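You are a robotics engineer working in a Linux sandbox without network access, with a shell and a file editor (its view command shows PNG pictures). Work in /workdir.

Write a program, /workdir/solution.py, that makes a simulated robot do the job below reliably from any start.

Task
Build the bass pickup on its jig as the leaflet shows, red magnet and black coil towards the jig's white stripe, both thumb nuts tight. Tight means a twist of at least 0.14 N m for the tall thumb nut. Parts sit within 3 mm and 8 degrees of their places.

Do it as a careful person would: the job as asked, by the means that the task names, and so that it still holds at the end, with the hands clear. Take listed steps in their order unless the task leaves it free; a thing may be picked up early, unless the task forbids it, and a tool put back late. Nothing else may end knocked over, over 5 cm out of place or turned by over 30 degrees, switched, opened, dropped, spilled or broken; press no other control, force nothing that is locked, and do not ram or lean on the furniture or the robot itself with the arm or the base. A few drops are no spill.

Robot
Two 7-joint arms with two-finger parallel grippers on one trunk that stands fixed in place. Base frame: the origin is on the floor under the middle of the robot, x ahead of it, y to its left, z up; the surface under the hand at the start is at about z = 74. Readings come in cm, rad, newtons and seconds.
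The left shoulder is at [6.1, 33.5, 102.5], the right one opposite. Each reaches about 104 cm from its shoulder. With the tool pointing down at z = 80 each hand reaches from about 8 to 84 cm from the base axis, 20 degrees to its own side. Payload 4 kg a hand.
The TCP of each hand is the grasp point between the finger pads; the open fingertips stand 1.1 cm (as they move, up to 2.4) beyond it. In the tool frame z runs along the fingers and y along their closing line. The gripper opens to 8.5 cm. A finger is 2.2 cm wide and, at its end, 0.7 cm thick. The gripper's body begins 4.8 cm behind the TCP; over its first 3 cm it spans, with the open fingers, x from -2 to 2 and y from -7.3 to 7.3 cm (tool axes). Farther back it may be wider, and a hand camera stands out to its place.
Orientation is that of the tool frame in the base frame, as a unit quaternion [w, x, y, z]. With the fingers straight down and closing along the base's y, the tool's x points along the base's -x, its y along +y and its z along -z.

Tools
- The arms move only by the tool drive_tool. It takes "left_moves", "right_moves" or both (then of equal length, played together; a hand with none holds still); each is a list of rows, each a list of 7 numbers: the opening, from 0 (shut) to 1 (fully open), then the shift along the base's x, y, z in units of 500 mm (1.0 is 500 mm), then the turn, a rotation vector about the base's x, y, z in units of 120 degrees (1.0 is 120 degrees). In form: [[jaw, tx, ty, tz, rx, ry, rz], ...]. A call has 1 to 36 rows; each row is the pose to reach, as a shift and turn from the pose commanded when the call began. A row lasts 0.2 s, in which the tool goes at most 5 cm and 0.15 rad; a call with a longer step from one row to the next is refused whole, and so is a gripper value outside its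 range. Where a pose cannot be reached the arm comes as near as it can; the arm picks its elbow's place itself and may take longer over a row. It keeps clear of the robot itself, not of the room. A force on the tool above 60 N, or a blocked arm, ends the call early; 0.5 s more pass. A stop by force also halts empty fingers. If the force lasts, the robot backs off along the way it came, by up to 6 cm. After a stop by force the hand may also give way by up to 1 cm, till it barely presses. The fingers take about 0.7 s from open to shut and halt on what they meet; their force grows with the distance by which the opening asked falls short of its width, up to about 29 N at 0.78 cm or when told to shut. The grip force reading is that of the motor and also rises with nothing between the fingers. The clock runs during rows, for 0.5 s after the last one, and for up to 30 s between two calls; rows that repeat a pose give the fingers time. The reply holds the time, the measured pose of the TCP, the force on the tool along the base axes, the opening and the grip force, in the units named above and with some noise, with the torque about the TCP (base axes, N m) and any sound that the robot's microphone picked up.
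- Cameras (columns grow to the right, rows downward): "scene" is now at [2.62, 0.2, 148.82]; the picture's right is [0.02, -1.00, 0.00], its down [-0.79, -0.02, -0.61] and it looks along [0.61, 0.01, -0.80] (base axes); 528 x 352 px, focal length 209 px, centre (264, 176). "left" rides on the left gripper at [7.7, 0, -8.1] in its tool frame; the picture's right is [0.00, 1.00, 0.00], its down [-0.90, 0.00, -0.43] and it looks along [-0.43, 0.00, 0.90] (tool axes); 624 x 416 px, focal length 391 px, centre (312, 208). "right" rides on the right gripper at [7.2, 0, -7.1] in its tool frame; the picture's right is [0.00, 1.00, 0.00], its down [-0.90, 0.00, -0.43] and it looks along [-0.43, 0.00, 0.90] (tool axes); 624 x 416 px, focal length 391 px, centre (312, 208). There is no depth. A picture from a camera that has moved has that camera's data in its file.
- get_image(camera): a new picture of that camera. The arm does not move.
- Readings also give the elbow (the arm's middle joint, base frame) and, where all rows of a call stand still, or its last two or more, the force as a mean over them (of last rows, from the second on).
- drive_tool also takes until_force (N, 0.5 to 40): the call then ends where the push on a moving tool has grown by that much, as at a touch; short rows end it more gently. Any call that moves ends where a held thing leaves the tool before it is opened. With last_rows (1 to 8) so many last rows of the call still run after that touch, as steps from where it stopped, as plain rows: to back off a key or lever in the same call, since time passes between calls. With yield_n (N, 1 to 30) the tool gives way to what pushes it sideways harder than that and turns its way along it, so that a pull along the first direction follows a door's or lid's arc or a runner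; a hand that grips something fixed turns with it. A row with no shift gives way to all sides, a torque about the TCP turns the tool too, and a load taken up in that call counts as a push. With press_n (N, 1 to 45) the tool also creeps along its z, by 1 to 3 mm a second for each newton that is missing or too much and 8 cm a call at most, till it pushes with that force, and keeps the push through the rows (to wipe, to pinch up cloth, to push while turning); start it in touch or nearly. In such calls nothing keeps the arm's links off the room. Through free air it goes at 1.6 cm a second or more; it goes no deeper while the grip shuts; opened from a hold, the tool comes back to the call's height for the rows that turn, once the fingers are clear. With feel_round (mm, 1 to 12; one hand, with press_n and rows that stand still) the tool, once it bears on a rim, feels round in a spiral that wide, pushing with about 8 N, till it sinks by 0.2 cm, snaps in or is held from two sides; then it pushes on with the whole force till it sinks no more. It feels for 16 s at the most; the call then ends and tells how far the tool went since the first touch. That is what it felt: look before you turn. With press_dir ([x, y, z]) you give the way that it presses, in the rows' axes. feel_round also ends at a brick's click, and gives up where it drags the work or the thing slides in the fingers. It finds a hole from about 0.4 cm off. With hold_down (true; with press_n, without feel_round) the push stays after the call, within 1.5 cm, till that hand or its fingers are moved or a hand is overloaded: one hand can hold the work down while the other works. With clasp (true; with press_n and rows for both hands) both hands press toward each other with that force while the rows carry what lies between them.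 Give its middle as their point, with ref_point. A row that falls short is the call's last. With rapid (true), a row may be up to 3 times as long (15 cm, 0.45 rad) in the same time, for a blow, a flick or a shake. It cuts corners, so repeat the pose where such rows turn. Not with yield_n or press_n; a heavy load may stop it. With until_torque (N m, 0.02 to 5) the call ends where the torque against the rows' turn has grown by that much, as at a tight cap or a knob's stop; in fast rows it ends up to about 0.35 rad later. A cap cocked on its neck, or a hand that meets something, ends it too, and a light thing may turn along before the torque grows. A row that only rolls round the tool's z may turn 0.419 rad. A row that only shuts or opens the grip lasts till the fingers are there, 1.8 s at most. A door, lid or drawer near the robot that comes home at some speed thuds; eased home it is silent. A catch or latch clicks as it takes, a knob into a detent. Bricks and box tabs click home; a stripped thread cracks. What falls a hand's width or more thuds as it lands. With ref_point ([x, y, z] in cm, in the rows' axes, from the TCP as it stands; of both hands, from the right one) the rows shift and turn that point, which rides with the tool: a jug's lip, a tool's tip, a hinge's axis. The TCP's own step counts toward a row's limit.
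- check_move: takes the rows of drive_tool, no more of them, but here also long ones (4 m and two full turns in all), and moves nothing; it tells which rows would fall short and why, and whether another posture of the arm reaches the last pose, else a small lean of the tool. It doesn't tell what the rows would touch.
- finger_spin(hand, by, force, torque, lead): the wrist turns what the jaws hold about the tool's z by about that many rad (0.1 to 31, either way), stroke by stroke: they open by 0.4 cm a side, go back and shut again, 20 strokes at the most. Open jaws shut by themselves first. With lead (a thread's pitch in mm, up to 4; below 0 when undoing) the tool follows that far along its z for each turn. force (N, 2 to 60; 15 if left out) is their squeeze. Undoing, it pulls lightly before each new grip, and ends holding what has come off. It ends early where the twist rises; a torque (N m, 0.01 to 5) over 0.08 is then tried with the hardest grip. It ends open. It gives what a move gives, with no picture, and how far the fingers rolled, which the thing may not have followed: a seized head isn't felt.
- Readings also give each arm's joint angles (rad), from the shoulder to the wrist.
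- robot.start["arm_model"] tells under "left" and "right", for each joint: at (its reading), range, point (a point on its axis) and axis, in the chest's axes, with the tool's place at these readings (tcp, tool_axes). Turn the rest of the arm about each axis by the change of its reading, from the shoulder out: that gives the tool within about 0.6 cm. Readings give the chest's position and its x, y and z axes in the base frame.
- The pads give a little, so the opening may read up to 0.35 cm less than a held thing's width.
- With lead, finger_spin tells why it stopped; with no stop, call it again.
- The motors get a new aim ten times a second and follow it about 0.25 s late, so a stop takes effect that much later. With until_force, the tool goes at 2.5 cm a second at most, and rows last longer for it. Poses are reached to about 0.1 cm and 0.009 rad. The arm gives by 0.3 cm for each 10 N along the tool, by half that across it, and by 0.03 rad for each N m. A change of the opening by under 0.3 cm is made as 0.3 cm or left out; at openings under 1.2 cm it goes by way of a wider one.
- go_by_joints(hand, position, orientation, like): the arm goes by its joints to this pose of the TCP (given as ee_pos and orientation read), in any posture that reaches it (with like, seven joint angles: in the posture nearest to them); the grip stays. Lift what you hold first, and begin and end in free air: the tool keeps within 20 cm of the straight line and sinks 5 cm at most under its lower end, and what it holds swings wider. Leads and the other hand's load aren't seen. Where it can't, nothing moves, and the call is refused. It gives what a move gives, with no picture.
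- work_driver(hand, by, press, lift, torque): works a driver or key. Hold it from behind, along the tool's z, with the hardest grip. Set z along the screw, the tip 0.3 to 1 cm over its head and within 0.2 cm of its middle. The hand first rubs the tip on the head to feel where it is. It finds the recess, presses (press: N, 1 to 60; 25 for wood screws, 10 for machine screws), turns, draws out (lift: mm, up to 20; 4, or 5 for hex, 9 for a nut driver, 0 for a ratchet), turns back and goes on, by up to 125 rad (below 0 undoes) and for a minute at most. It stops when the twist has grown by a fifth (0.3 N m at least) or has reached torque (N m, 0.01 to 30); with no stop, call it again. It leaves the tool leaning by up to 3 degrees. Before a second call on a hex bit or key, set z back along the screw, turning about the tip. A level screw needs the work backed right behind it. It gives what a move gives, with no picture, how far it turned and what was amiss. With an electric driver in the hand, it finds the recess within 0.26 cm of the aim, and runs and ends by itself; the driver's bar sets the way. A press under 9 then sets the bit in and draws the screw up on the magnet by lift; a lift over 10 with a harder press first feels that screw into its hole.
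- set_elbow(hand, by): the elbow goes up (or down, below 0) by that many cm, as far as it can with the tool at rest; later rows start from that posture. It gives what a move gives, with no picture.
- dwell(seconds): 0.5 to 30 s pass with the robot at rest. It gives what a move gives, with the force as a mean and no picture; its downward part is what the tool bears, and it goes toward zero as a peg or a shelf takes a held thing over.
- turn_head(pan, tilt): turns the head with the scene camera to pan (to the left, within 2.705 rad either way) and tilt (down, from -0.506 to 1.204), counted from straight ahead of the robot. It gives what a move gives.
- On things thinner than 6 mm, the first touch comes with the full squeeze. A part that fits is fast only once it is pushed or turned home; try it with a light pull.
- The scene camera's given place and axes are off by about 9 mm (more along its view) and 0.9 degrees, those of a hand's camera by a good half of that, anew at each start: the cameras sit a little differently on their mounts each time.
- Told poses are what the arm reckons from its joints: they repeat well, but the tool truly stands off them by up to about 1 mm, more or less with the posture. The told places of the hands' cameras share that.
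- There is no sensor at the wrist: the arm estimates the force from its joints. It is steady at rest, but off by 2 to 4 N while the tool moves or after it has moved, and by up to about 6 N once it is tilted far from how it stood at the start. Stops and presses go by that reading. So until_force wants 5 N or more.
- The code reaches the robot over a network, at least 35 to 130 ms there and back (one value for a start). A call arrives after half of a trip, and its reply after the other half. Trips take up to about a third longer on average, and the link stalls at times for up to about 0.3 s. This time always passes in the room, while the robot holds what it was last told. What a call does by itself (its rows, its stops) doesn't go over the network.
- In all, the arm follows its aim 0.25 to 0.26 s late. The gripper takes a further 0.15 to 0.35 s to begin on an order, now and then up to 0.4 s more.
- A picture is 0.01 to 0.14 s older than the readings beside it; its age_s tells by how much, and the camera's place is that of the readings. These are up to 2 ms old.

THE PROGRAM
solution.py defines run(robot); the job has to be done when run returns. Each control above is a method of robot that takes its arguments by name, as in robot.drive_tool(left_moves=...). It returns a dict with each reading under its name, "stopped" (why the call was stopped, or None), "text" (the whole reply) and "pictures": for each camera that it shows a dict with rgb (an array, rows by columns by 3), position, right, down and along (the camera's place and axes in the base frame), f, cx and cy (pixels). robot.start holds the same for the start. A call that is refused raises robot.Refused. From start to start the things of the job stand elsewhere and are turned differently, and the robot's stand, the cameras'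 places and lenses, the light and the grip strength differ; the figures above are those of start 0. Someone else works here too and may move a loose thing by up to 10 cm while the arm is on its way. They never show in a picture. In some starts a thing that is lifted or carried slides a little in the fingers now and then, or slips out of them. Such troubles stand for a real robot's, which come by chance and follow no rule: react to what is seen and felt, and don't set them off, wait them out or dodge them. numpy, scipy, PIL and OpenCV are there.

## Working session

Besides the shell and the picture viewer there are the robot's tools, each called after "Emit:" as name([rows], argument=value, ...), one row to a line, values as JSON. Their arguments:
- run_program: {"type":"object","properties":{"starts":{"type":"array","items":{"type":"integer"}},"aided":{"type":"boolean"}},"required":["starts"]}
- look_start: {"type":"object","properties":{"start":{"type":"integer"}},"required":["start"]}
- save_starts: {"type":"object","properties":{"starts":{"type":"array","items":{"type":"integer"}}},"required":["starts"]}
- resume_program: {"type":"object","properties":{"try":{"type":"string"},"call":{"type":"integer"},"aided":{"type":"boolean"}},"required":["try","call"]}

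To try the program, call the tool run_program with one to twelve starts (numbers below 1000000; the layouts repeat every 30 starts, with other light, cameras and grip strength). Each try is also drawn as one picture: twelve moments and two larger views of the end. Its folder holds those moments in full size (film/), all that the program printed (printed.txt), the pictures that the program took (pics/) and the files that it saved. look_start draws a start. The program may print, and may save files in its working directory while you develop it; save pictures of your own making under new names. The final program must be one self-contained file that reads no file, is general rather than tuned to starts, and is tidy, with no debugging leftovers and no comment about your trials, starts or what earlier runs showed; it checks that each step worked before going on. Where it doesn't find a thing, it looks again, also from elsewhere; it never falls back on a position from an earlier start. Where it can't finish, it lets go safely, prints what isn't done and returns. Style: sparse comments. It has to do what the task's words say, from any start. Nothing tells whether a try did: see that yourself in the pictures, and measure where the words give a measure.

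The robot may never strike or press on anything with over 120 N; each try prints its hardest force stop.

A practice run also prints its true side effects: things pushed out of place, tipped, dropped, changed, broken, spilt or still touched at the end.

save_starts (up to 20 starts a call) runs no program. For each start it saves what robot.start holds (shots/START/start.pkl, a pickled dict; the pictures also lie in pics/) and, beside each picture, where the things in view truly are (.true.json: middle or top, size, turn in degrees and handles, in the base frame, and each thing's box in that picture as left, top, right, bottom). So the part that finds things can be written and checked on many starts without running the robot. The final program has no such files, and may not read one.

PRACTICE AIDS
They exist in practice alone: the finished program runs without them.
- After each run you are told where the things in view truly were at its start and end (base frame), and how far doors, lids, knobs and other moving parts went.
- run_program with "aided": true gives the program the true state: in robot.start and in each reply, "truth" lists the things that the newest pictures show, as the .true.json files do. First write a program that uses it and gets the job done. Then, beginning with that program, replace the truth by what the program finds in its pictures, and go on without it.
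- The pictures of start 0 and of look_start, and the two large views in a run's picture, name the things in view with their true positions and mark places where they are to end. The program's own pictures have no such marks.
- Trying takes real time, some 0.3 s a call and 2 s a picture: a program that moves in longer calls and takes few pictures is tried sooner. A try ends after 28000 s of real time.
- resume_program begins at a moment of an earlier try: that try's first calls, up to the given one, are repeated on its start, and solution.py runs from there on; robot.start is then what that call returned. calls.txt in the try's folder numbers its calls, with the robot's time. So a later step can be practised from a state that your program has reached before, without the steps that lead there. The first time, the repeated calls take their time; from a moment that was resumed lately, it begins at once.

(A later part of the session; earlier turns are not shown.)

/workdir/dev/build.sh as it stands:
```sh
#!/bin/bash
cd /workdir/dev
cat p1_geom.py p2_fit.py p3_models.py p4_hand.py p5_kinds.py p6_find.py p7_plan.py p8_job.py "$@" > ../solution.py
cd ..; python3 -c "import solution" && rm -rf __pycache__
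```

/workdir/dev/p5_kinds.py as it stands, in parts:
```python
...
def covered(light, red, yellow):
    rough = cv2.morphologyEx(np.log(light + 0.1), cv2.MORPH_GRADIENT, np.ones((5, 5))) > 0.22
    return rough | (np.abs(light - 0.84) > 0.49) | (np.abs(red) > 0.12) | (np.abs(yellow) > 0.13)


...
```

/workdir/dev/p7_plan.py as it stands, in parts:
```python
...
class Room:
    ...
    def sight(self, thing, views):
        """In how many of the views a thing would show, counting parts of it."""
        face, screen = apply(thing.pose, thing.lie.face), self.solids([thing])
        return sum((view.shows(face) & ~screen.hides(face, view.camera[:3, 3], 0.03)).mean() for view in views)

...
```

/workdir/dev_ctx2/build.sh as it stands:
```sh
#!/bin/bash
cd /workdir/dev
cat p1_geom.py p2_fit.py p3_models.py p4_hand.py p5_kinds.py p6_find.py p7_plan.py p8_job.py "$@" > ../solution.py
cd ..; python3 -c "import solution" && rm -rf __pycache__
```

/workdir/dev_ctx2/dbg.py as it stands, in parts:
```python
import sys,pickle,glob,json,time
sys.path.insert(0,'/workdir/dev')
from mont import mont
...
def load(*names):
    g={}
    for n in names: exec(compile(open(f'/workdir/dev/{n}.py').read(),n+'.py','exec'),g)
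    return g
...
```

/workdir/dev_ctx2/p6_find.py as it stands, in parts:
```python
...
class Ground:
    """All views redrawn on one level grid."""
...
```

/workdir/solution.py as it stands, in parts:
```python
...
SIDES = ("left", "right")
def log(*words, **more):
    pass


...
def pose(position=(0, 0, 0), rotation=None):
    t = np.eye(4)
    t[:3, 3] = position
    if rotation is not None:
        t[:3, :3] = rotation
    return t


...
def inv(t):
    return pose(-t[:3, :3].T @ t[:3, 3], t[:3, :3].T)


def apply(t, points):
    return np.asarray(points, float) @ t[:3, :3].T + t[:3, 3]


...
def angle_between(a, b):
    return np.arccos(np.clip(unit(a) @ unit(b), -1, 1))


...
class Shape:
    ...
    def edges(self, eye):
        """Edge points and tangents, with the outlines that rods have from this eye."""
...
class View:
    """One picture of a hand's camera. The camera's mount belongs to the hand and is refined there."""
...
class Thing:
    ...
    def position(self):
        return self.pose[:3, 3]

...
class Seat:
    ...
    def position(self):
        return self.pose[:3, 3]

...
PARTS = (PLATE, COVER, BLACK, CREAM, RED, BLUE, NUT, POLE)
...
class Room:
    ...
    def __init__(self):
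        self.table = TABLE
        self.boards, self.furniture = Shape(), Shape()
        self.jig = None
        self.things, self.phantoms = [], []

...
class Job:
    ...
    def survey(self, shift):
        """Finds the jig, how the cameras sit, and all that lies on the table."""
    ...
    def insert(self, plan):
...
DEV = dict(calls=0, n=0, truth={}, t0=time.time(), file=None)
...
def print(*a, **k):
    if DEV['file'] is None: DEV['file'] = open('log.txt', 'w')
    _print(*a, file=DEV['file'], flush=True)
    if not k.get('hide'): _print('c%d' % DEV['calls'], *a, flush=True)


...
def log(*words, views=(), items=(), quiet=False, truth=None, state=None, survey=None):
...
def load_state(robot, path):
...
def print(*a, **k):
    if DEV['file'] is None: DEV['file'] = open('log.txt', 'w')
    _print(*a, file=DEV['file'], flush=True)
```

Emit:
run_program(starts=[46,47,48,49,50,51,52,53,54,55,56,57], aided=true)

```text
start 46: the program ran to its end; ended at 103 s after 55 calls; force stops 0; side effects: none; picture: runs/023_start46/film.png
truly, at the start (base frame, cm): brass base plate middle [70.8, 15.7, 76.2], turned 111.0 degrees; red bar magnet middle [58.1, 29.6, 74.5], turned 174.0 degrees; black coil middle [64.7, -18.0, 75.4], turned 120.0 degrees; pole piece middle [54.7, -17.7, 74.5], turned 25.0 degrees; pole piece middle [66.1, -41.9, 75.2], turned -166.0 degrees; pole piece middle [74.6, -25.8, 75.2], turned -154.0 degrees; pole piece middle [69.7, -25.6, 76.0], turned 30.0 degrees; blue bar magnet middle [71.6, -4.8, 74.5], turned -26.0 degrees; cream coil middle [34.6, -33.6, 74.7], turned 96.0 degrees; pole piece middle [61.9, -31.2, 76.0], turned -146.0 degrees; pole piece middle [46.8, -4.0, 75.2], turned -120.0 degrees; pole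 piece middle [72.6, -18.1, 75.2], turned 116.0 degrees; pole piece middle [63.1, -6.0, 75.2], turned -64.0 degrees; pickup cover middle [44.0, 16.9, 76.3], turned 124.0 degrees; tall thumb nut middle [42.0, -19.0, 74.8], turned 170.0 degrees; tall thumb nut middle [53.5, -43.2, 74.8], turned -71.0 degrees
truly, at the end (base frame, cm): brass base plate middle [70.8, 15.7, 76.2], turned 111.0 degrees; red bar magnet middle [58.1, 29.6, 74.5], turned 174.0 degrees; black coil middle [64.7, -18.0, 75.4], turned 120.0 degrees; pole piece middle [54.7, -17.7, 74.5], turned 25.0 degrees; pole piece middle [69.7, -25.6, 76.0], turned 30.0 degrees; blue bar magnet middle [71.6, -4.8, 74.5], turned -26.0 degrees; cream coil middle [34.6, -33.6, 74.7], turned 96.0 degrees; pole piece middle [46.8, -4.0, 75.2], turned -120.0 degrees; pole piece middle [63.1, -6.0, 75.2], turned -64.0 degrees; pickup cover middle [44.0, 16.9, 76.3], turned 124.0 degrees; tall thumb nut middle [42.0, -19.0, 74.8], turned 170.0 degrees; cover board middle [57.4, 18.4, 74.7], turned -88.0 degrees; pole piece board middle [58.6, -27.5, 74.8], turned -90.0 degrees; leaflet middle [87.0, -6.0, 87.3], turned -90.0 degrees; new valve middle [55.4, 49.7, 83.6], turned -90.0 degrees; burnt valve middle [56.6, 35.5, 79.1], turned -90.0 degrees
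truly, parts that move: valve amplifier tone knob turns from 0 (shut) to 300 (open) degrees: 0 at the start, 0 to 0 on the way, 0 at the end

start 47: the program ran to its end; ended at 99 s after 54 calls; force stops 0; side effects: none; picture: runs/023_start47/film.png
truly, at the start (base frame, cm): brass base plate middle [60.4, 16.4, 76.8], turned 16.0 degrees; red bar magnet middle [75.0, -0.8, 74.5], turned -125.0 degrees; black coil middle [40.6, -34.5, 74.7], turned 36.0 degrees; pole piece middle [70.3, 1.0, 75.2], turned -4.0 degrees; pole piece middle [66.1, 5.8, 75.2], turned 32.0 degrees; pole piece middle [47.7, -15.5, 75.2], turned 159.0 degrees; pole piece middle [54.6, 2.1, 75.2], turned 131.0 degrees; blue bar magnet middle [50.5, -7.7, 74.5], turned -117.0 degrees; cream coil middle [72.1, -12.4, 74.7], turned 61.0 degrees; pole piece middle [66.5, -17.7, 75.2], turned 65.0 degrees; pole piece middle [51.9, -13.5, 75.2], turned -7.0 degrees; pole piece middle [59.3, -42.5, 75.2], turned -99.0 degrees; pole piece middle [54.6, -2.0, 75.2], turned -28.0 degrees; pickup cover middle [74.4, 24.9, 76.3], turned 87.0 degrees; tall thumb nut middle [70.0, -35.8, 75.6], turned 141.0 degrees; tall thumb nut middle [41.9, -8.3, 74.8], turned 114.0 degrees
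truly, at the end (base frame, cm): brass base plate middle [60.4, 16.4, 76.8], turned 16.0 degrees; red bar magnet middle [75.0, -0.8, 74.5], turned -125.0 degrees; black coil middle [40.6, -34.5, 74.7], turned 36.0 degrees; pole piece middle [70.3, 1.0, 75.2], turned -4.0 degrees; pole piece middle [54.6, 2.1, 75.2], turned 131.0 degrees; blue bar magnet middle [50.5, -7.7, 74.5], turned -117.0 degrees; cream coil middle [72.1, -12.4, 74.7], turned 61.0 degrees; pole piece middle [66.5, -17.7, 75.2], turned 65.0 degrees; pole piece middle [51.9, -13.5, 75.2], turned -7.0 degrees; pole piece middle [54.6, -2.0, 75.2], turned -28.0 degrees; pickup cover middle [74.4, 24.9, 76.3], turned 87.0 degrees; tall thumb nut middle [41.9, -8.3, 74.8], turned 114.0 degrees; cover board middle [63.4, 18.1, 74.7], turned -91.0 degrees; pole piece board middle [64.8, -28.6, 74.8], turned -90.0 degrees; leaflet middle [90.8, -6.8, 87.3], turned -89.0 degrees; red cage nut middle [60.4, 56.2, 91.0], turned -90.0 degrees

start 48: the program ran to its end; ended at 105 s after 58 calls; force stops 0; side effects: none; picture: runs/023_start48/film.png
truly, at the start (base frame, cm): brass base plate middle [77.2, 17.0, 75.6], turned 172.0 degrees; red bar magnet middle [80.6, -9.4, 74.5], turned 38.0 degrees; black coil middle [48.9, -46.8, 74.7], turned 129.0 degrees; pole piece middle [75.0, -19.5, 75.2], turned 111.0 degrees; pole piece middle [83.6, -37.2, 75.2], turned -16.0 degrees; pole piece middle [83.0, -16.0, 75.2], turned 109.0 degrees; pole piece middle [49.2, -10.5, 75.2], turned -118.0 degrees; blue bar magnet middle [53.0, -24.8, 74.5], turned -70.0 degrees; cream coil middle [77.9, -28.1, 75.3], turned -156.0 degrees; pole piece middle [76.3, -40.8, 76.0], turned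 -113.0 degrees; pole piece middle [66.0, -48.9, 75.2], turned -102.0 degrees; pole piece middle [59.0, -15.1, 75.2], turned 73.0 degrees; pole piece middle [64.1, -51.9, 75.2], turned 90.0 degrees; pickup cover middle [46.4, 8.1, 76.1], turned 33.0 degrees; tall thumb nut middle [64.6, -28.0, 75.2], turned 114.0 degrees; tall thumb nut middle [44.1, -27.7, 74.8], turned 101.0 degrees
truly, at the end (base frame, cm): brass base plate middle [77.2, 17.0, 75.6], turned 172.0 degrees; red bar magnet middle [80.6, -9.4, 74.5], turned 38.0 degrees; black coil middle [48.9, -46.8, 74.7], turned 129.0 degrees; pole piece middle [75.0, -19.5, 75.2], turned 111.0 degrees; pole piece middle [83.0, -16.0, 75.2], turned 109.0 degrees; blue bar magnet middle [53.0, -24.8, 74.5], turned -70.0 degrees; cream coil middle [77.9, -28.1, 75.3], turned -156.0 degrees; pole piece middle [76.3, -40.8, 76.0], turned -113.0 degrees; pole piece middle [59.0, -15.1, 75.2], turned 73.0 degrees; pickup cover middle [46.4, 8.1, 76.1], turned 33.0 degrees; tall thumb nut middle [64.6, -28.0, 75.2], turned 114.0 degrees; tall thumb nut middle [44.1, -27.7, 74.8], turned 101.0 degrees; cover board middle [63.7, 7.0, 74.7], turned -101.0 degrees; pole piece board middle [68.6, -37.5, 74.8], turned -90.0 degrees; leaflet middle [97.0, -16.0, 87.3], turned -90.0 degrees; red cage nut middle [65.4, 46.2, 91.0], turned -90.0 degrees
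truly, parts that move: valve amplifier tone knob turns from 0 (shut) to 300 (open) degrees: 0 at the start, 0 to 0 on the way, 0 at the end; valve amplifier volume knob turns from 0 (shut) to 300 (open) degrees: 0 at the start, 0 to 0 on the way, 0 at the end

start 49: the program ran to its end; ended at 103 s after 56 calls; force stops 0; side effects: none; picture: runs/023_start49/film.png
truly, at the start (base frame, cm): brass base plate middle [52.4, 10.0, 76.8], turned 102.0 degrees; red bar magnet middle [63.9, 8.7, 75.3], turned 72.0 degrees; black coil middle [47.2, -16.2, 75.1], turned -105.0 degrees; pole piece middle [46.5, -4.6, 75.2], turned 28.0 degrees; pole piece middle [46.7, -8.2, 75.2], turned -34.0 degrees; pole piece middle [67.4, -27.4, 76.0], turned -153.0 degrees; blue bar magnet middle [72.0, -6.7, 74.5], turned -27.0 degrees; cream coil middle [64.0, -20.2, 75.5], turned 85.0 degrees; pole piece middle [60.4, -17.7, 75.2], turned 94.0 degrees; pickup cover middle [36.6, 20.4, 76.1], turned 121.0 degrees; tall thumb nut middle [43.1, 1.2, 74.8], turned -65.0 degrees; tall thumb nut middle [72.8, -20.2, 74.8], turned 37.0 degrees; pole piece board middle [58.6, -27.5, 74.8], turned -90.0 degrees; cover board middle [52.0, 16.4, 74.7], turned -84.0 degrees; burnt valve middle [56.6, 35.5, 79.1], turned -90.0 degrees; leaflet middle [87.0, -6.0, 87.3], turned -90.0 degrees
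truly, at the end (base frame, cm): brass base plate middle [52.4, 10.0, 76.8], turned 102.0 degrees; red bar magnet middle [63.9, 8.7, 75.3], turned 72.0 degrees; black coil middle [47.2, -16.2, 75.1], turned -105.0 degrees; pole piece middle [46.5, -4.6, 75.2], turned 28.0 degrees; pole piece middle [46.7, -8.2, 75.2], turned -34.0 degrees; pole piece middle [67.4, -27.4, 76.0], turned -153.0 degrees; blue bar magnet middle [72.0, -6.7, 74.5], turned -27.0 degrees; cream coil middle [64.0, -20.2, 75.5], turned 85.0 degrees; pole piece middle [60.4, -17.7, 75.2], turned 94.0 degrees; pole piece middle [43.0, -30.6, 75.2], turned -171.0 degrees; pickup cover middle [36.6, 20.4, 76.1], turned 121.0 degrees; tall thumb nut middle [43.1, 1.2, 74.8], turned -65.0 degrees; tall thumb nut middle [72.8, -20.2, 74.8], turned 37.0 degrees; cover board middle [52.0, 16.4, 74.7], turned -84.0 degrees; pole piece board middle [58.6, -27.5, 74.8], turned -90.0 degrees; leaflet middle [87.0, -6.0, 87.3], turned -90.0 degrees

start 50: the program ran to its end; ended at 99 s after 56 calls; force stops 0; side effects: none; picture: runs/023_start50/film.png
truly, at the start (base frame, cm): brass base plate middle [58.7, 8.1, 77.0], turned 95.0 degrees; red bar magnet middle [64.1, 33.9, 74.5], turned -120.0 degrees; black coil middle [58.1, -44.4, 74.7], turned -134.0 degrees; pole piece middle [59.9, -31.1, 76.0], turned 130.0 degrees; pole piece middle [43.3, -39.7, 75.2], turned -135.0 degrees; pole piece middle [63.6, -10.7, 75.2], turned 106.0 degrees; blue bar magnet middle [41.2, 0.0, 74.5], turned -106.0 degrees; cream coil middle [71.9, -21.2, 75.1], turned -80.0 degrees; pole piece middle [73.6, -33.4, 75.2], turned -175.0 degrees; pole piece middle [65.7, -2.5, 75.2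], turned 111.0 degrees; pole piece middle [56.5, -27.6, 76.0], turned -41.0 degrees; pole piece middle [43.1, -36.4, 75.2], turned -35.0 degrees; pickup cover middle [43.2, 18.9, 76.2], turned -63.0 degrees; tall thumb nut middle [40.7, -31.1, 74.8], turned 123.0 degrees; tall thumb nut middle [71.0, -3.0, 74.8], turned -14.0 degrees; pole piece board middle [58.8, -26.9, 74.8], turned -93.0 degrees
truly, at the end (base frame, cm): brass base plate middle [58.7, 8.1, 77.0], turned 95.0 degrees; red bar magnet middle [64.1, 33.9, 74.5], turned -120.0 degrees; black coil middle [58.1, -44.4, 74.7], turned -134.0 degrees; pole piece middle [63.6, -10.7, 75.2], turned 106.0 degrees; blue bar magnet middle [41.2, 0.0, 74.5], turned -106.0 degrees; cream coil middle [71.9, -21.2, 75.1], turned -80.0 degrees; pole piece middle [65.7, -2.5, 75.2], turned 111.0 degrees; pole piece middle [56.5, -27.6, 76.0], turned -41.0 degrees; pickup cover middle [43.2, 18.9, 76.2], turned -63.0 degrees; tall thumb nut middle [40.7, -31.1, 74.8], turned 123.0 degrees; tall thumb nut middle [71.0, -3.0, 74.8], turned -14.0 degrees; cover board middle [57.3, 16.7, 74.7], turned -86.0 degrees; pole piece board middle [58.8, -26.9, 74.8], turned -93.0 degrees; leaflet middle [85.6, -7.2, 87.3], turned -90.0 degrees; new valve middle [55.4, 49.7, 83.6], turned -90.0 degrees; burnt valve middle [56.6, 35.5, 79.1], turned -90.0 degrees

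start 51: the program ran to its end; ended at 102 s after 55 calls; force stops 0; side effects: none; picture: runs/023_start51/film.png
truly, at the start (base frame, cm): brass base plate middle [40.6, 13.4, 75.6], turned 81.0 degrees; red bar magnet middle [71.3, 2.7, 75.1], turned 131.0 degrees; black coil middle [44.5, -9.5, 74.7], turned 55.0 degrees; pole piece middle [51.9, -20.5, 75.2], turned -99.0 degrees; pole piece middle [49.1, -2.2, 75.2], turned 52.0 degrees; pole piece middle [39.1, -30.8, 75.2], turned 119.0 degrees; pole piece middle [35.3, -33.3, 75.2], turned 136.0 degrees; blue bar magnet middle [78.6, 18.9, 74.5], turned -145.0 degrees; cream coil middle [64.3, -21.7, 75.2], turned -62.0 degrees; pole piece middle [64.1, -2.0, 75.2], turned 172.0 degrees; pole piece middle [74.1, -30.0, 75.2], turned 174.0 degrees; pole piece middle [38.6, -10.9, 75.2], turned 106.0 degrees; pole piece middle [61.4, -42.2, 74.5], turned -179.0 degrees; pickup cover middle [55.7, 17.7, 76.4], turned 25.0 degrees; tall thumb nut middle [66.1, -44.5, 74.8], turned 86.0 degrees; tall thumb nut middle [76.2, -36.9, 74.8], turned 9.0 degrees
truly, at the end (base frame, cm): brass base plate middle [40.6, 13.4, 75.6], turned 81.0 degrees; red bar magnet middle [71.3, 2.7, 75.1], turned 131.0 degrees; black coil middle [44.5, -9.5, 74.7], turned 55.0 degrees; pole piece middle [51.9, -20.5, 75.2], turned -99.0 degrees; pole piece middle [49.1, -2.2, 75.2], turned 52.0 degrees; blue bar magnet middle [78.6, 18.9, 74.5], turned -145.0 degrees; cream coil middle [64.3, -21.7, 75.2], turned -62.0 degrees; pole piece middle [64.1, -2.0, 75.2], turned 172.0 degrees; pole piece middle [38.6, -10.9, 75.2], turned 106.0 degrees; pickup cover middle [55.7, 17.7, 76.4], turned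 25.0 degrees; cover board middle [58.1, 11.5, 74.7], turned -90.0 degrees; pole piece board middle [58.6, -32.5, 74.8], turned -90.0 degrees; leaflet middle [87.0, -11.0, 87.3], turned -90.0 degrees; red cage nut middle [55.4, 51.2, 91.0], turned -90.0 degrees; valve cage middle [55.4, 51.2, 84.7], turned -90.0 degrees; burnt valve middle [56.6, 30.5, 79.1], turned -90.0 degrees

start 52: the program ran to its end; ended at 99 s after 56 calls; force stops 0; side effects: none; picture: runs/023_start52/film.png
truly, at the start (base frame, cm): brass base plate middle [61.7, 22.1, 76.9], turned -145.0 degrees; red bar magnet middle [75.8, 3.2, 74.5], turned -13.0 degrees; black coil middle [75.4, -9.4, 74.7], turned 96.0 degrees; pole piece middle [48.2, -42.0, 75.2], turned 148.0 degrees; pole piece middle [40.2, -30.3, 75.2], turned 4.0 degrees; pole piece middle [79.1, -29.1, 75.2], turned -143.0 degrees; pole piece middle [70.6, -20.5, 76.0], turned 26.0 degrees; blue bar magnet middle [77.3, 26.1, 74.5], turned 96.0 degrees; cream coil middle [65.2, -26.1, 75.5], turned -24.0 degrees; pole piece middle [66.6, -41.6, 75.2], turned -136.0 degrees; pole piece middle [70.0, 0.2, 75.2], turned -94.0 degrees; pole piece middle [69.8, -35.8, 76.0], turned -1.0 degrees; pickup cover middle [44.0, 20.2, 76.2], turned 131.0 degrees; tall thumb nut middle [46.7, -9.3, 74.8], turned 174.0 degrees; tall thumb nut middle [79.0, -36.2, 74.8], turned 52.0 degrees; cover board middle [58.2, 16.5, 74.7], turned -91.0 degrees
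truly, at the end (base frame, cm): brass base plate middle [61.7, 22.1, 76.9], turned -145.0 degrees; red bar magnet middle [75.8, 3.2, 74.5], turned -13.0 degrees; black coil middle [75.4, -9.4, 74.7], turned 96.0 degrees; pole piece middle [70.6, -20.5, 76.0], turned 26.0 degrees; blue bar magnet middle [77.3, 26.1, 74.5], turned 96.0 degrees; cream coil middle [65.2, -26.1, 75.5], turned -24.0 degrees; pole piece middle [70.0, 0.2, 75.2], turned -94.0 degrees; pole piece middle [43.1, -11.1, 75.2], turned -106.0 degrees; pickup cover middle [44.0, 20.2, 76.2], turned 131.0 degrees; tall thumb nut middle [46.7, -9.3, 74.8], turned 174.0 degrees; tall thumb nut middle [79.0, -36.2, 74.8], turned 52.0 degrees; cover board middle [58.2, 16.5, 74.7], turned -91.0 degrees; pole piece board middle [63.6, -27.5, 74.8], turned -90.0 degrees; leaflet middle [92.0, -6.0, 87.3], turned -90.0 degrees; new valve middle [60.4, 49.7, 83.6], turned -90.0 degrees; red cage nut middle [60.4, 56.2, 91.0], turned -90.0 degrees
truly, parts that move: valve amplifier tone knob turns from 0 (shut) to 300 (open) degrees: 0 at the start, 0 to 0 on the way, 0 at the end

start 53: the program ran to its end; ended at 98 s after 54 calls; force stops 0; side effects: none; picture: runs/023_start53/film.png
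truly, at the start (base frame, cm): brass base plate middle [61.9, -7.8, 76.8], turned 172.0 degrees; red bar magnet middle [75.9, 6.7, 74.5], turned -124.0 degrees; black coil middle [44.9, -48.4, 74.7], turned 149.0 degrees; pole piece middle [52.7, -13.3, 75.2], turned 85.0 degrees; pole piece middle [73.6, -7.4, 75.2], turned -46.0 degrees; pole piece middle [50.2, -19.7, 75.2], turned -57.0 degrees; pole piece middle [74.3, -33.5, 76.0], turned -150.0 degrees; blue bar magnet middle [63.7, 19.8, 75.3], turned -75.0 degrees; cream coil middle [65.2, -40.5, 75.5], turned -100.0 degrees; pole piece middle [70.0, -41.6, 75.2], turned -103.0 degrees; pole piece middle [65.5, 0.3, 74.5], turned -5.0 degrees; pole piece middle [72.0, -17.2, 75.2], turned -57.0 degrees; pole piece middle [71.6, -44.5, 75.2], turned 171.0 degrees; pickup cover middle [48.6, 3.5, 76.4], turned 6.0 degrees; tall thumb nut middle [39.6, -9.1, 74.8], turned 124.0 degrees; tall thumb nut middle [47.0, -13.5, 74.8], turned 121.0 degrees
truly, at the end (base frame, cm): brass base plate middle [61.9, -7.8, 76.8], turned 172.0 degrees; red bar magnet middle [75.9, 6.7, 74.5], turned -124.0 degrees; pole piece middle [52.7, -13.3, 75.2], turned 85.0 degrees; pole piece middle [73.6, -7.4, 75.2], turned -46.0 degrees; pole piece middle [74.3, -33.5, 76.0], turned -150.0 degrees; blue bar magnet middle [63.7, 19.8, 75.3], turned -75.0 degrees; cream coil middle [65.2, -40.5, 75.5], turned -100.0 degrees; pole piece middle [65.5, 0.3, 74.5], turned -5.0 degrees; pole piece middle [72.0, -17.2, 75.2], turned -57.0 degrees; pickup cover middle [48.6, 3.5, 76.4], turned 6.0 degrees; tall thumb nut middle [39.6, -9.1, 74.8], turned 124.0 degrees; tall thumb nut middle [47.0, -13.5, 74.8], turned 121.0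 degrees; cover board middle [57.6, 12.2, 74.7], turned -79.0 degrees; pole piece board middle [63.6, -32.5, 74.8], turned -90.0 degrees; leaflet middle [91.6, -9.9, 87.3], turned -91.0 degrees; red cage nut middle [60.4, 51.2, 91.0], turned -90.0 degrees
truly, parts that move: valve amplifier tone knob turns from 0 (shut) to 300 (open) degrees: 0 at the start, 0 to 0 on the way, 0 at the end

start 54: the program ran to its end; ended at 97 s after 54 calls; force stops 0; side effects: none; picture: runs/023_start54/film.png
truly, at the start (base frame, cm): brass base plate middle [73.7, 15.7, 77.0], turned 63.0 degrees; red bar magnet middle [80.8, -4.7, 74.5], turned 123.0 degrees; black coil middle [83.0, -28.4, 75.2], turned -93.0 degrees; pole piece middle [70.0, -18.6, 76.0], turned 169.0 degrees; pole piece middle [45.8, -35.5, 75.2], turned 110.0 degrees; pole piece middle [69.6, -36.0, 74.5], turned 6.0 degrees; pole piece middle [73.8, -9.6, 75.2], turned -112.0 degrees; blue bar magnet middle [81.4, 13.7, 75.0], turned -134.0 degrees; cream coil middle [68.3, -26.4, 75.5], turned 112.0 degrees; pole piece middle [59.3, -12.3, 75.2], turned 91.0 degrees; pole piece middle [58.1, -8.8, 75.2], turned 170.0 degrees; pole piece middle [50.3, -27.5, 75.2], turned -115.0 degrees; pole piece middle [79.8, -13.1, 75.2], turned 128.0 degrees; pickup cover middle [54.9, 11.2, 76.3], turned 21.0 degrees; tall thumb nut middle [59.6, -42.3, 74.8], turned 133.0 degrees; tall thumb nut middle [49.2, 1.3, 74.8], turned 157.0 degrees
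truly, at the end (base frame, cm): brass base plate middle [73.7, 15.7, 77.0], turned 63.0 degrees; red bar magnet middle [80.8, -4.7, 74.5], turned 123.0 degrees; pole piece middle [70.0, -18.6, 76.0], turned 169.0 degrees; pole piece middle [73.8, -9.6, 75.2], turned -112.0 degrees; blue bar magnet middle [81.4, 13.7, 75.0], turned -134.0 degrees; cream coil middle [68.3, -26.4, 75.5], turned 112.0 degrees; pole piece middle [59.3, -12.3, 75.2], turned 91.0 degrees; pole piece middle [58.1, -8.8, 75.2], turned 170.0 degrees; pole piece middle [79.8, -13.1, 75.2], turned 128.0 degrees; pickup cover middle [54.9, 11.2, 76.3], turned 21.0 degrees; tall thumb nut middle [49.2, 1.3, 74.8], turned 157.0 degrees; cover board middle [68.2, 16.8, 74.7], turned -106.0 degrees; pole piece board middle [69.6, -25.9, 74.8], turned -81.0 degrees; leaflet middle [96.8, -5.5, 87.3], turned -91.0 degrees; burnt valve middle [66.6, 35.5, 79.1], turned -90.0 degrees; valve holding block middle [66.6, 35.5, 75.0], turned -90.0 degrees
truly, parts that move: valve amplifier tone knob turns from 0 (shut) to 300 (open) degrees: 0 at the start, 0 to 0 on the way, 0 at the end

start 55: the program ran to its end; ended at 110 s after 57 calls; force stops 0; side effects: none; picture: runs/023_start55/film.png
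truly, at the start (base frame, cm): brass base plate middle [54.6, 12.8, 76.4], turned -3.0 degrees; red bar magnet middle [77.7, 0.0, 75.2], turned -46.0 degrees; black coil middle [74.1, -9.5, 74.7], turned 173.0 degrees; pole piece middle [70.1, -21.1, 75.2], turned -13.0 degrees; pole piece middle [65.5, -48.0, 75.2], turned -129.0 degrees; pole piece middle [76.7, -20.8, 75.2], turned -85.0 degrees; pole piece middle [68.4, -14.3, 75.2], turned -40.0 degrees; blue bar magnet middle [40.8, 0.8, 74.5], turned -105.0 degrees; cream coil middle [72.0, -51.3, 74.7], turned -57.0 degrees; pole piece middle [53.6, -23.3, 75.2], turned 89.0 degrees; pole piece middle [53.2, -19.0, 75.2], turned -116.0 degrees; pole piece middle [68.0, -34.8, 76.0], turned -94.0 degrees; pole piece middle [72.7, -16.3, 75.2], turned 69.0 degrees; pickup cover middle [44.0, -19.1, 75.6], turned 69.0 degrees; tall thumb nut middle [38.3, -40.1, 74.8], turned -4.0 degrees; tall thumb nut middle [48.1, -42.4, 74.8], turned -58.0 degrees
truly, at the end (base frame, cm): brass base plate middle [54.6, 12.8, 76.4], turned -3.0 degrees; red bar magnet middle [77.7, 0.0, 75.2], turned -46.0 degrees; black coil middle [74.1, -9.5, 74.7], turned 173.0 degrees; pole piece middle [70.1, -21.1, 75.2], turned -13.0 degrees; pole piece middle [76.7, -20.8, 75.2], turned -85.0 degrees; pole piece middle [68.4, -14.3, 75.2], turned -40.0 degrees; blue bar magnet middle [40.8, 0.8, 74.5], turned -105.0 degrees; cream coil middle [72.0, -51.3, 74.7], turned -57.0 degrees; pole piece middle [53.6, -23.3, 75.2], turned 89.0 degrees; pole piece middle [53.2, -19.0, 75.2], turned -116.0 degrees; pole piece middle [68.0, -34.8, 76.0], turned -94.0 degrees; pole piece middle [72.7, -16.3, 75.2], turned 69.0 degrees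; pickup cover middle [44.0, -19.1, 75.6], turned 69.0 degrees; tall thumb nut middle [38.3, -40.1, 74.8], turned -4.0 degrees; tall thumb nut middle [48.1, -42.4, 74.8], turned -58.0 degrees; cover board middle [65.3, 6.7, 74.7], turned -92.0 degrees

start 56: the program ran to its end; ended at 105 s after 57 calls; force stops 0; side effects: none; picture: runs/023_start56/film.png
truly, at the start (base frame, cm): brass base plate middle [58.2, 25.3, 76.4], turned 0.0 degrees; red bar magnet middle [67.4, 12.8, 75.3], turned 92.0 degrees; black coil middle [63.8, -16.6, 75.1], turned -8.0 degrees; pole piece middle [67.2, -23.8, 76.0], turned -106.0 degrees; pole piece middle [58.3, -2.7, 75.2], turned -162.0 degrees; pole piece middle [61.7, -0.7, 75.2], turned -27.0 degrees; pole piece middle [51.2, -25.5, 75.2], turned 88.0 degrees; blue bar magnet middle [75.9, -0.1, 74.5], turned 42.0 degrees; cream coil middle [77.0, -9.0, 74.7], turned 58.0 degrees; pole piece middle [78.7, -23.3, 76.0], turned -105.0 degrees; pole piece middle [71.0, -39.6, 75.2], turned -135.0 degrees; pole piece middle [60.3, -12.6, 75.2], turned -127.0 degrees; pole piece middle [46.9, -11.9, 75.2], turned -178.0 degrees; pickup cover middle [60.3, 11.7, 76.4], turned -88.0 degrees; tall thumb nut middle [78.8, -17.2, 75.2], turned 123.0 degrees; tall thumb nut middle [52.0, -7.7, 74.8], turned -162.0 degrees
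truly, at the end (base frame, cm): brass base plate middle [58.2, 25.3, 76.4], turned 0.0 degrees; red bar magnet middle [67.4, 12.8, 75.3], turned 92.0 degrees; black coil middle [63.8, -16.6, 75.1], turned -8.0 degrees; pole piece middle [67.2, -23.8, 76.0], turned -106.0 degrees; pole piece middle [58.3, -2.7, 75.2], turned -162.0 degrees; pole piece middle [61.7, -0.7, 75.2], turned -27.0 degrees; pole piece middle [51.2, -25.5, 75.2], turned 88.0 degrees; blue bar magnet middle [75.9, -0.1, 74.5], turned 42.0 degrees; cream coil middle [77.0, -9.0, 74.7], turned 58.0 degrees; pole piece middle [78.7, -23.3, 76.0], turned -105.0 degrees; pole piece middle [60.3, -12.6, 75.2], turned -127.0 degrees; pole piece middle [46.9, -11.9, 75.2], turned -178.0 degrees; pickup cover middle [60.3, 11.7, 76.4], turned -88.0 degrees; tall thumb nut middle [78.8, -17.2, 75.2], turned 123.0 degrees; tall thumb nut middle [52.0, -7.7, 74.8], turned -162.0 degrees; cover board middle [70.3, 16.3, 74.7], turned -91.0 degrees

start 57: the program ran to its end; ended at 105 s after 55 calls; force stops 0; side effects: none; picture: runs/023_start57/film.png
truly, at the start (base frame, cm): brass base plate middle [50.9, -11.9, 75.6], turned -107.0 degrees; red bar magnet middle [78.9, 9.9, 74.5], turned -12.0 degrees; black coil middle [70.2, -25.8, 75.2], turned 66.0 degrees; pole piece middle [81.8, -41.0, 75.2], turned -79.0 degrees; pole piece middle [54.3, -24.8, 75.2], turned -13.0 degrees; pole piece middle [45.1, -22.6, 75.2], turned 151.0 degrees; pole piece middle [64.3, -52.9, 75.2], turned 30.0 degrees; blue bar magnet middle [71.1, -11.4, 74.5], turned -100.0 degrees; cream coil middle [42.2, -39.9, 74.7], turned 176.0 degrees; pole piece middle [66.3, -45.6, 76.0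], turned -103.0 degrees; pole piece middle [68.2, -51.0, 75.2], turned -125.0 degrees; pole piece middle [44.2, -32.4, 75.2], turned -174.0 degrees; pickup cover middle [43.1, 8.1, 76.3], turned -47.0 degrees; tall thumb nut middle [63.4, -32.8, 75.6], turned -108.0 degrees; tall thumb nut middle [77.8, -17.4, 74.8], turned -39.0 degrees; pole piece board middle [63.6, -37.5, 74.8], turned -90.0 degrees
truly, at the end (base frame, cm): brass base plate middle [50.9, -11.9, 75.6], turned -107.0 degrees; red bar magnet middle [78.9, 9.9, 74.5], turned -12.0 degrees; black coil middle [70.2, -25.8, 75.2], turned 66.0 degrees; pole piece middle [54.3, -24.8, 75.2], turned -13.0 degrees; pole piece middle [45.1, -22.6, 75.2], turned 151.0 degrees; blue bar magnet middle [71.1, -11.4, 74.5], turned -100.0 degrees; cream coil middle [42.2, -39.9, 74.7], turned 176.0 degrees; pole piece middle [78.0, -26.2, 75.2], turned -167.0 degrees; pickup cover middle [43.1, 8.1, 76.3], turned -47.0 degrees; tall thumb nut middle [63.4, -32.8, 75.6], turned -108.0 degrees; tall thumb nut middle [77.8, -17.4, 74.8], turned -39.0 degrees; cover board middle [57.1, 9.2, 74.7], turned -96.0 degrees; pole piece board middle [63.6, -37.5, 74.8], turned -90.0 degrees; leaflet middle [92.0, -16.0, 87.3], turned -90.0 degrees; red cage nut middle [60.4, 46.2, 91.0], turned -90.0 degrees; new valve middle [60.4, 39.7, 83.6], turned -90.0 degrees
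truly, parts that move: valve amplifier tone knob turns from 0 (shut) to 300 (open) degrees: 0 at the start, 0 to 0 on the way, 0 at the end; valve amplifier volume knob turns from 0 (shut) to 300 (open) degrees: 0 at the start, 0 to 0 on the way, 0 at the end
```

Emit:
run_program(starts=[58,59], aided=true)

```text
start 58: the program ran to its end; ended at 103 s after 56 calls; force stops 0; side effects: none; picture: runs/024_start58/film.png
truly, at the start (base frame, cm): brass base plate middle [73.0, 19.2, 75.6], turned -92.0 degrees; red bar magnet middle [54.4, 17.7, 75.0], turned -60.0 degrees; black coil middle [36.6, -18.3, 74.7], turned 164.0 degrees; pole piece middle [46.9, -26.5, 75.2], turned -169.0 degrees; pole piece middle [68.3, -33.1, 76.0], turned -89.0 degrees; pole piece middle [68.5, -26.9, 75.2], turned 37.0 degrees; blue bar magnet middle [64.2, -17.8, 74.5], turned -108.0 degrees; cream coil middle [49.7, -11.3, 74.7], turned 94.0 degrees; pole piece middle [60.1, -47.3, 76.0], turned 109.0 degrees; pole piece middle [68.2, -8.3, 75.2], turned 126.0 degrees; pole piece middle [68.9, -11.3, 75.2], turned -162.0 degrees; pole piece middle [47.0, -42.0, 74.5], turned 98.0 degrees; pickup cover middle [48.3, -0.1, 76.4], turned -19.0 degrees; tall thumb nut middle [60.7, -55.4, 74.8], turned -70.0 degrees; tall thumb nut middle [54.8, -30.8, 75.2], turned 132.0 degrees; pole piece board middle [59.8, -39.7, 74.8], turned -86.0 degrees
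truly, at the end (base frame, cm): brass base plate middle [73.0, 19.2, 75.6], turned -92.0 degrees; red bar magnet middle [54.4, 17.7, 75.0], turned -60.0 degrees; black coil middle [36.6, -18.3, 74.7], turned 164.0 degrees; pole piece middle [46.9, -26.5, 75.2], turned -169.0 degrees; pole piece middle [68.3, -33.1, 76.0], turned -89.0 degrees; blue bar magnet middle [64.2, -17.8, 74.5], turned -108.0 degrees; cream coil middle [49.7, -11.3, 74.7], turned 94.0 degrees; pole piece middle [68.2, -8.3, 75.2], turned 126.0 degrees; pole piece middle [68.9, -11.3, 75.2], turned -162.0 degrees; pickup cover middle [48.3, -0.1, 76.4], turned -19.0 degrees; tall thumb nut middle [54.8, -30.8, 75.2], turned 132.0 degrees; cover board middle [58.1, 6.5, 74.7], turned -90.0 degrees; red cage nut middle [55.4, 46.2, 91.0], turned -90.0 degrees; leaflet middle [85.2, -21.3, 87.3], turned -96.0 degrees; new valve middle [55.4, 39.7, 83.6], turned -90.0 degrees; pole piece board middle [59.8, -39.7, 74.8], turned -86.0 degrees
truly, parts that move: valve amplifier tone knob turns from 0 (shut) to 300 (open) degrees: 0 at the start, 0 to 0 on the way, 0 at the end; valve amplifier volume knob turns from 0 (shut) to 300 (open) degrees: 0 at the start, 0 to 0 on the way, 0 at the end

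start 59: the program ran to its end; ended at 101 s after 56 calls; force stops 0; side effects: none; picture: runs/024_start59/film.png
truly, at the start (base frame, cm): brass base plate middle [53.9, 8.9, 76.4], turned 0.0 degrees; red bar magnet middle [62.5, 16.2, 75.3], turned -7.0 degrees; black coil middle [66.3, -35.3, 75.5], turned -113.0 degrees; pole piece middle [39.1, -14.2, 75.2], turned 26.0 degrees; pole piece middle [47.8, -7.9, 75.2], turned 145.0 degrees; pole piece middle [49.1, -11.2, 75.2], turned 156.0 degrees; pole piece middle [53.7, -1.5, 75.2], turned 99.0 degrees; blue bar magnet middle [76.1, 6.8, 74.5], turned -44.0 degrees; cream coil middle [74.7, -5.4, 74.7], turned 164.0 degrees; pole piece middle [74.7, -27.1, 76.0], turned -172.0 degrees; pole piece middle [50.6, -5.0, 75.2], turned 111.0 degrees; pole piece middle [46.1, -0.3, 75.2], turned 159.0 degrees; pole piece middle [53.4, -15.3, 75.2], turned -108.0 degrees; pickup cover middle [44.0, 25.5, 76.3], turned 119.0 degrees; tall thumb nut middle [51.0, -26.5, 75.2], turned 168.0 degrees; tall thumb nut middle [72.1, -40.1, 75.6], turned -2.0 degrees
truly, at the end (base frame, cm): brass base plate middle [53.9, 8.9, 76.4], turned 0.0 degrees; red bar magnet middle [62.5, 16.2, 75.3], turned -7.0 degrees; black coil middle [66.3, -35.3, 75.5], turned -113.0 degrees; pole piece middle [39.1, -14.2, 75.2], turned 26.0 degrees; pole piece middle [47.8, -7.9, 75.2], turned 145.0 degrees; pole piece middle [49.1, -11.2, 75.2], turned 156.0 degrees; pole piece middle [53.7, -1.5, 75.2], turned 99.0 degrees; blue bar magnet middle [76.1, 6.8, 74.5], turned -44.0 degrees; cream coil middle [74.7, -5.4, 74.7], turned 164.0 degrees; pole piece middle [74.7, -27.1, 76.0], turned -172.0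 degrees; pole piece middle [50.6, -5.0, 75.2], turned 111.0 degrees; pole piece middle [46.1, -0.3, 75.2], turned 159.0 degrees; pole piece middle [53.4, -15.3, 75.2], turned -108.0 degrees; pickup cover middle [44.0, 25.5, 76.3], turned 119.0 degrees; tall thumb nut middle [51.0, -26.5, 75.2], turned 168.0 degrees; tall thumb nut middle [72.1, -40.1, 75.6], turned -2.0 degrees
```

```bash
cd /workdir; cat > dev/off.py <<'E'
"""Offline helpers: survey(layout) -> job, views, truth."""
import sys; sys.path.insert(0,'/workdir'); import os, glob; os.chdir('/tmp')
from solution import *
DEV['mute']=True
def folder(n):
    return [f for f in sorted(glob.glob('/workdir/runs/02[1-4]_start*')) if int(f.split('start')[1])%30==n][0]
def kind_of(name):
    if 'board' in name: return None
    for k in PARTS:
        w=k.name.split()
        if w[0] in name and w[-1] in name: return k
def truth(n):
    f=folder(n); last=min(int(os.path.basename(p)[:-4]) for p in glob.glob(f+'/states/*')); seen=[]
    for p in glob.glob(f+'/views/*'):
        if int(os.path.basename(p)[:-4])<=last:
            for t in pickle.load(open(p,'rb'))['truth']:
                if not any(s['name']==t['name'] and np.linalg.norm(np.subtract(s['centre'],t['centre']))<.6 for s in seen): seen.append(t)
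    return seen
def first_state(n):
    f=folder(n); return f+'/states/%d.pkl'%min(int(os.path.basename(p)[:-4]) for p in glob.glob(f+'/states/*'))
def survey_views(job,n):
    d=pickle.load(open(folder(n)+'/survey2.pkl','rb'))
    return [View(job.hands[SIDES.index(v['side'])],dict(rgb=cv2.imdecode(v['png'],1),f=390.9,cx=312,cy=208),v['tool'],v['gap']) for v in d['views']]
def centre(t):
    p=t.lie.shape.edges(1000*Z)[0]; u=apply(inv(t.lie.rest),p)
    return apply(t.pose@t.lie.rest,(u.min(0)+u.max(0))/2*(0,0,1))
def compare(job,n):
    out=[]; left=list(job.room.things); worst=0
    for t in truth(n):
        k=kind_of(t['name'])
        if k is None: continue
        c=[x for x in left if x.kind is k]; x=min(c,key=lambda x:np.linalg.norm(centre(x)-t['centre'])) if c else None
        e=np.linalg.norm(centre(x)-t['centre']) if x else 99
        if e>1.2: out.append('MISS %s %s t%d'%(k.name,t['centre'],t['tilt'])); continue
        left.remove(x); tilt=np.degrees(angle_between((x.pose@x.lie.rest)[:3,2],Z))
        if e>.3 or abs(tilt-t['tilt'])>8: out.append('off %s %s e%.2f t%d/%d s%.2f'%(k.name,t['centre'],e,tilt,t['tilt'],x.score))
    out+=['FALSE %s %s l%d s%.2f'%(x.kind.name,x.position.round(1),x.kind.lies.index(x.lie),x.score) for x in left]
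    return out
E
cat > /tmp/e.py <<'E'
import sys; sys.path.insert(0,'/workdir/dev')
from off import *
for n in range(30):
    job=load_state(None,first_state(n)); j=job.room.jig.position
    fur=[l.split('furniture')[1].strip().replace('  ',' ') for l in open(folder(n)+'/log.txt') if 'furniture' in l]
    fur=[f for f in fur if not (float(f.strip('[ ').split()[0])>j[0]+20 or float(f.strip('[ ').split()[1].strip(']'))>j[1]+36)]
    print(n,'jig',(j-np.round(j-(1.6,-1,0.2),0)-(1.6,-1,.2)).round(2),'; '.join(compare(job,n)),fur or '',[l.strip() for l in open(folder(n)+'/log.txt') if 'board' in l].__len__())
E
timeout 500 python3 /tmp/e.py
```

```text
(no output)
```

```bash
cd /workdir; dev/build.sh harness.py; timeout 500 python3 /tmp/e.py
```

```text
c57 0 jig [ 0.01  0.01 -0.  ] MISS pole piece [70.1, -38.2, 76.0] t0; FALSE pole piece [ 66.2 -18.9  73.9] l0 s0.69  2
c55 1 jig [-0.04 -0.01 -0.04]   2
c58 2 jig [0.03 0.04 0.01]   2
c55 3 jig [-0.04  0.02 -0.04]   2
c54 4 jig [-0.02  0.04 -0.03] MISS pole piece [49.9, -36.2, 76.0] t0; FALSE pole piece [ 60.  -25.4  74.8] l0 s0.68  2
c54 5 jig [-0.1   0.03 -0.08] MISS pole piece [49.5, -13.4, 75.2] t0; off blue magnet [71.0, 17.1, 74.5] e0.14 t90/0 s0.79; FALSE pole piece [ 61.1 -27.   74.7] l0 s0.69  2
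c59 6 jig [-0.02  0.01 -0.04]   2
c54 7 jig [ 0.02  0.03 -0.01]   2
c56 8 jig [-0.04  0.07 -0.01] MISS pole piece [73.0, -22.6, 74.5] t90; FALSE pole piece [ 66.4 -25.5  74.8] l0 s0.65  2
c55 9 jig [-0.06  0.03 -0.04] MISS pole piece [62.2, -17.8, 74.8] t69; FALSE pole piece [ 65.3 -24.7  74.8] l0 s0.58  2
c58 10 jig [-0.06  0.06 -0.06]   2
c57 11 jig [-0.01  0.07 -0.06] off red magnet [78.3, -8.5, 74.5] e0.13 t89/0 s0.60; off blue magnet [71.3, -18.7, 74.5] e0.09 t90/0 s0.58  2
c56 12 jig [-0.04  0.03  0.  ] off red magnet [36.5, -5.5, 74.5] e0.06 t89/0 s0.72; off blue magnet [78.3, 8.0, 74.5] e0.02 t87/0 s0.76  2
c59 13 jig [0.02 0.05 0.01] MISS pole piece [47.8, -36.4, 75.2] t0; FALSE pole piece [ 77.9 -22.   74.8] l0 s0.65  2
c54 14 jig [-0.06 -0.05 -0.02] MISS pole piece [44.0, -29.4, 75.2] t0  2
c55 15 jig [-0.07  0.14 -0.05] MISS thumb nut [60.5, -20.1, 75.6] t98; MISS pole piece [65.6, -38.2, 76.0] t0; MISS pole piece [43.2, -34.2, 75.2] t0; FALSE pole piece [ 65.7 -27.4  74.8] l0 s0.63; FALSE pole piece [ 61.8 -32.7  74.8] l0 s0.60  2
c55 16 jig [-0.04 -0.03 -0.03] off red magnet [58.1, 29.6, 74.5] e0.14 t78/90 s0.76; MISS pole piece [54.7, -17.7, 74.5] t90; FALSE pole piece [55.9  3.4 73.9] l1 s0.45  2
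c54 17 jig [-0.03  0.01 -0.03]   2
c58 18 jig [-0.04  0.09 -0.04]   2
c56 19 jig [-0.02  0.09 -0.09]   2
c56 20 jig [-0.06  0.   -0.01]   2
c55 21 jig [-0.06  0.06 -0.08]   2
c56 22 jig [-0.02 -0.01 -0.02] MISS pole piece [69.8, -35.8, 76.0] t0; FALSE pole piece [ 70.6 -20.6  74.8] l0 s0.66  2
c54 23 jig [-0.06  0.02 -0.04]   2
c54 24 jig [-0.02  0.06 -0.05] off pole piece [69.6, -36.0, 74.5] e0.35 t89/90 s0.45  2
c57 25 jig [-0.03  0.08 -0.02]   2
c57 26 jig [-0.02  0.03  0.02]   2
c55 27 jig [ 0.07  0.01 -0.02] MISS pole piece [44.2, -32.4, 75.2] t0; FALSE pole piece [ 45.1 -22.6  74. ] l0 s0.51  2
c56 28 jig [-0.04  0.04 -0.05]   2
c56 29 jig [-0.04  0.04 -0.01] MISS thumb nut [72.1, -40.1, 75.6] t81  2
```

```bash
cd /workdir
cat > /tmp/f.py <<'E'
import sys; sys.path.insert(0,'/workdir/dev')
from off import *
ims=[]
for n in (0,3,5,18,20,28):
    job=load_state(None,first_state(n)); views=survey_views(job,n); g=Ground(views,job.room.table)
    share=(np.array([covered(*t) for t in g.tones])&g.sight).sum(0)/np.maximum(g.sight.sum(0),1)
    im=np.dstack([share*255]*3).astype(np.uint8); im[g.sight.sum(0)==0]=(120,0,0)
    im=np.ascontiguousarray(im); j=job.room.jig.position
    c=lambda x,y:(int((x-32)*4),int((y+70)*4))
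    cv2.rectangle(im,c(j[0]+3.2-8.75,j[1]+49.5),c(j[0]+3.2+8.75,j[1]+74.5),(0,0,255)); cv2.rectangle(im,c(j[0]-3,j[1]+38.5),c(j[0]+3,j[1]+44.5),(0,255,0))
    ims.append(im[::-1])
cv2.imwrite('/tmp/m.png',np.hstack(ims))
for n in range(30):
    j=load_state(None,first_state(n)).room.jig.position
    rows=[[float(x) for x in re.findall(r'-?\d+\.?\d*',l.split('furniture')[1])] for l in open(folder(n)+'/log.txt') if 'furniture' in l]
    print(n,[(round(r[0]-j[0],1),round(r[1]-j[1],1),round(r[2]),round(r[3])) for r in rows if r[0]<j[0]+20])
E
timeout 500 python3 /tmp/f.py | sed 's/np.float64//g'
```

```text
c57 0 [((0.1), (42.2), 8, 8)]
c55 1 [((-2.6), (56.1), 8, 8), ((0.4), (42.4), 8, 8)]
c58 2 [((0.1), (42.2), 8, 8)]
c55 3 [((-2.3), (55.9), 8, 9), ((0.4), (42.1), 8, 8)]
c54 4 [((-0.1), (42.2), 8, 8)]
c54 5 [((0.3), (42.4), 8, 8)]
c59 6 [((0.2), (42.2), 8, 8)]
c54 7 [((-0.1), (42.3), 8, 8)]
c56 8 [((-2.3), (55.7), 8, 9), ((0.3), (42.0), 8, 7)]
c55 9 [((-0.0), (42.2), 8, 8)]
c58 10 [((-2.9), (56.1), 8, 8), ((0.5), (42.2), 8, 8)]
c57 11 [((-3.0), (56.2), 8, 8), ((0.2), (42.1), 8, 8)]
c56 12 [((-2.3), (55.9), 7, 9), ((0.2), (42.2), 8, 8)]
c59 13 [((0.1), (42.2), 8, 8)]
c54 14 [((-2.3), (56.2), 8, 9), ((0.2), (42.3), 8, 7)]
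c55 15 [((-2.4), (56.0), 8, 9), ((0.1), (42.1), 8, 7)]
c55 16 [((0.2), (42.3), 8, 8)]
c54 17 [((-2.8), (54.7), 4, 8), ((0.1), (42.5), 8, 7)]
c58 18 [((10.2), (58.5), 4, 6), ((-1.7), (57.2), 10, 13), ((0.6), (41.8), 7, 8)]
c56 19 [((0.3), (42.3), 8, 8)]
c56 20 [((0.2), (42.4), 8, 8)]
c55 21 [((-2.8), (56.1), 8, 8), ((0.3), (42.3), 8, 8)]
c56 22 [((-0.1), (42.3), 8, 8)]
c54 23 [((-2.5), (56.2), 9, 8), ((0.1), (42.2), 7, 8)]
c54 24 [((0.2), (42.4), 8, 8)]
c57 25 [((9.6), (58.5), 4, 6), ((-2.2), (56.4), 9, 14), ((0.3), (41.9), 7, 8)]
c57 26 [((0.2), (42.2), 8, 8)]
c55 27 [((-3.1), (56.9), 12, 8), ((0.1), (42.0), 7, 8)]
c56 28 [((-2.3), (56.5), 10, 13), ((0.3), (42.0), 7, 8)]
c56 29 [((-0.1), (42.3), 8, 8)]
```

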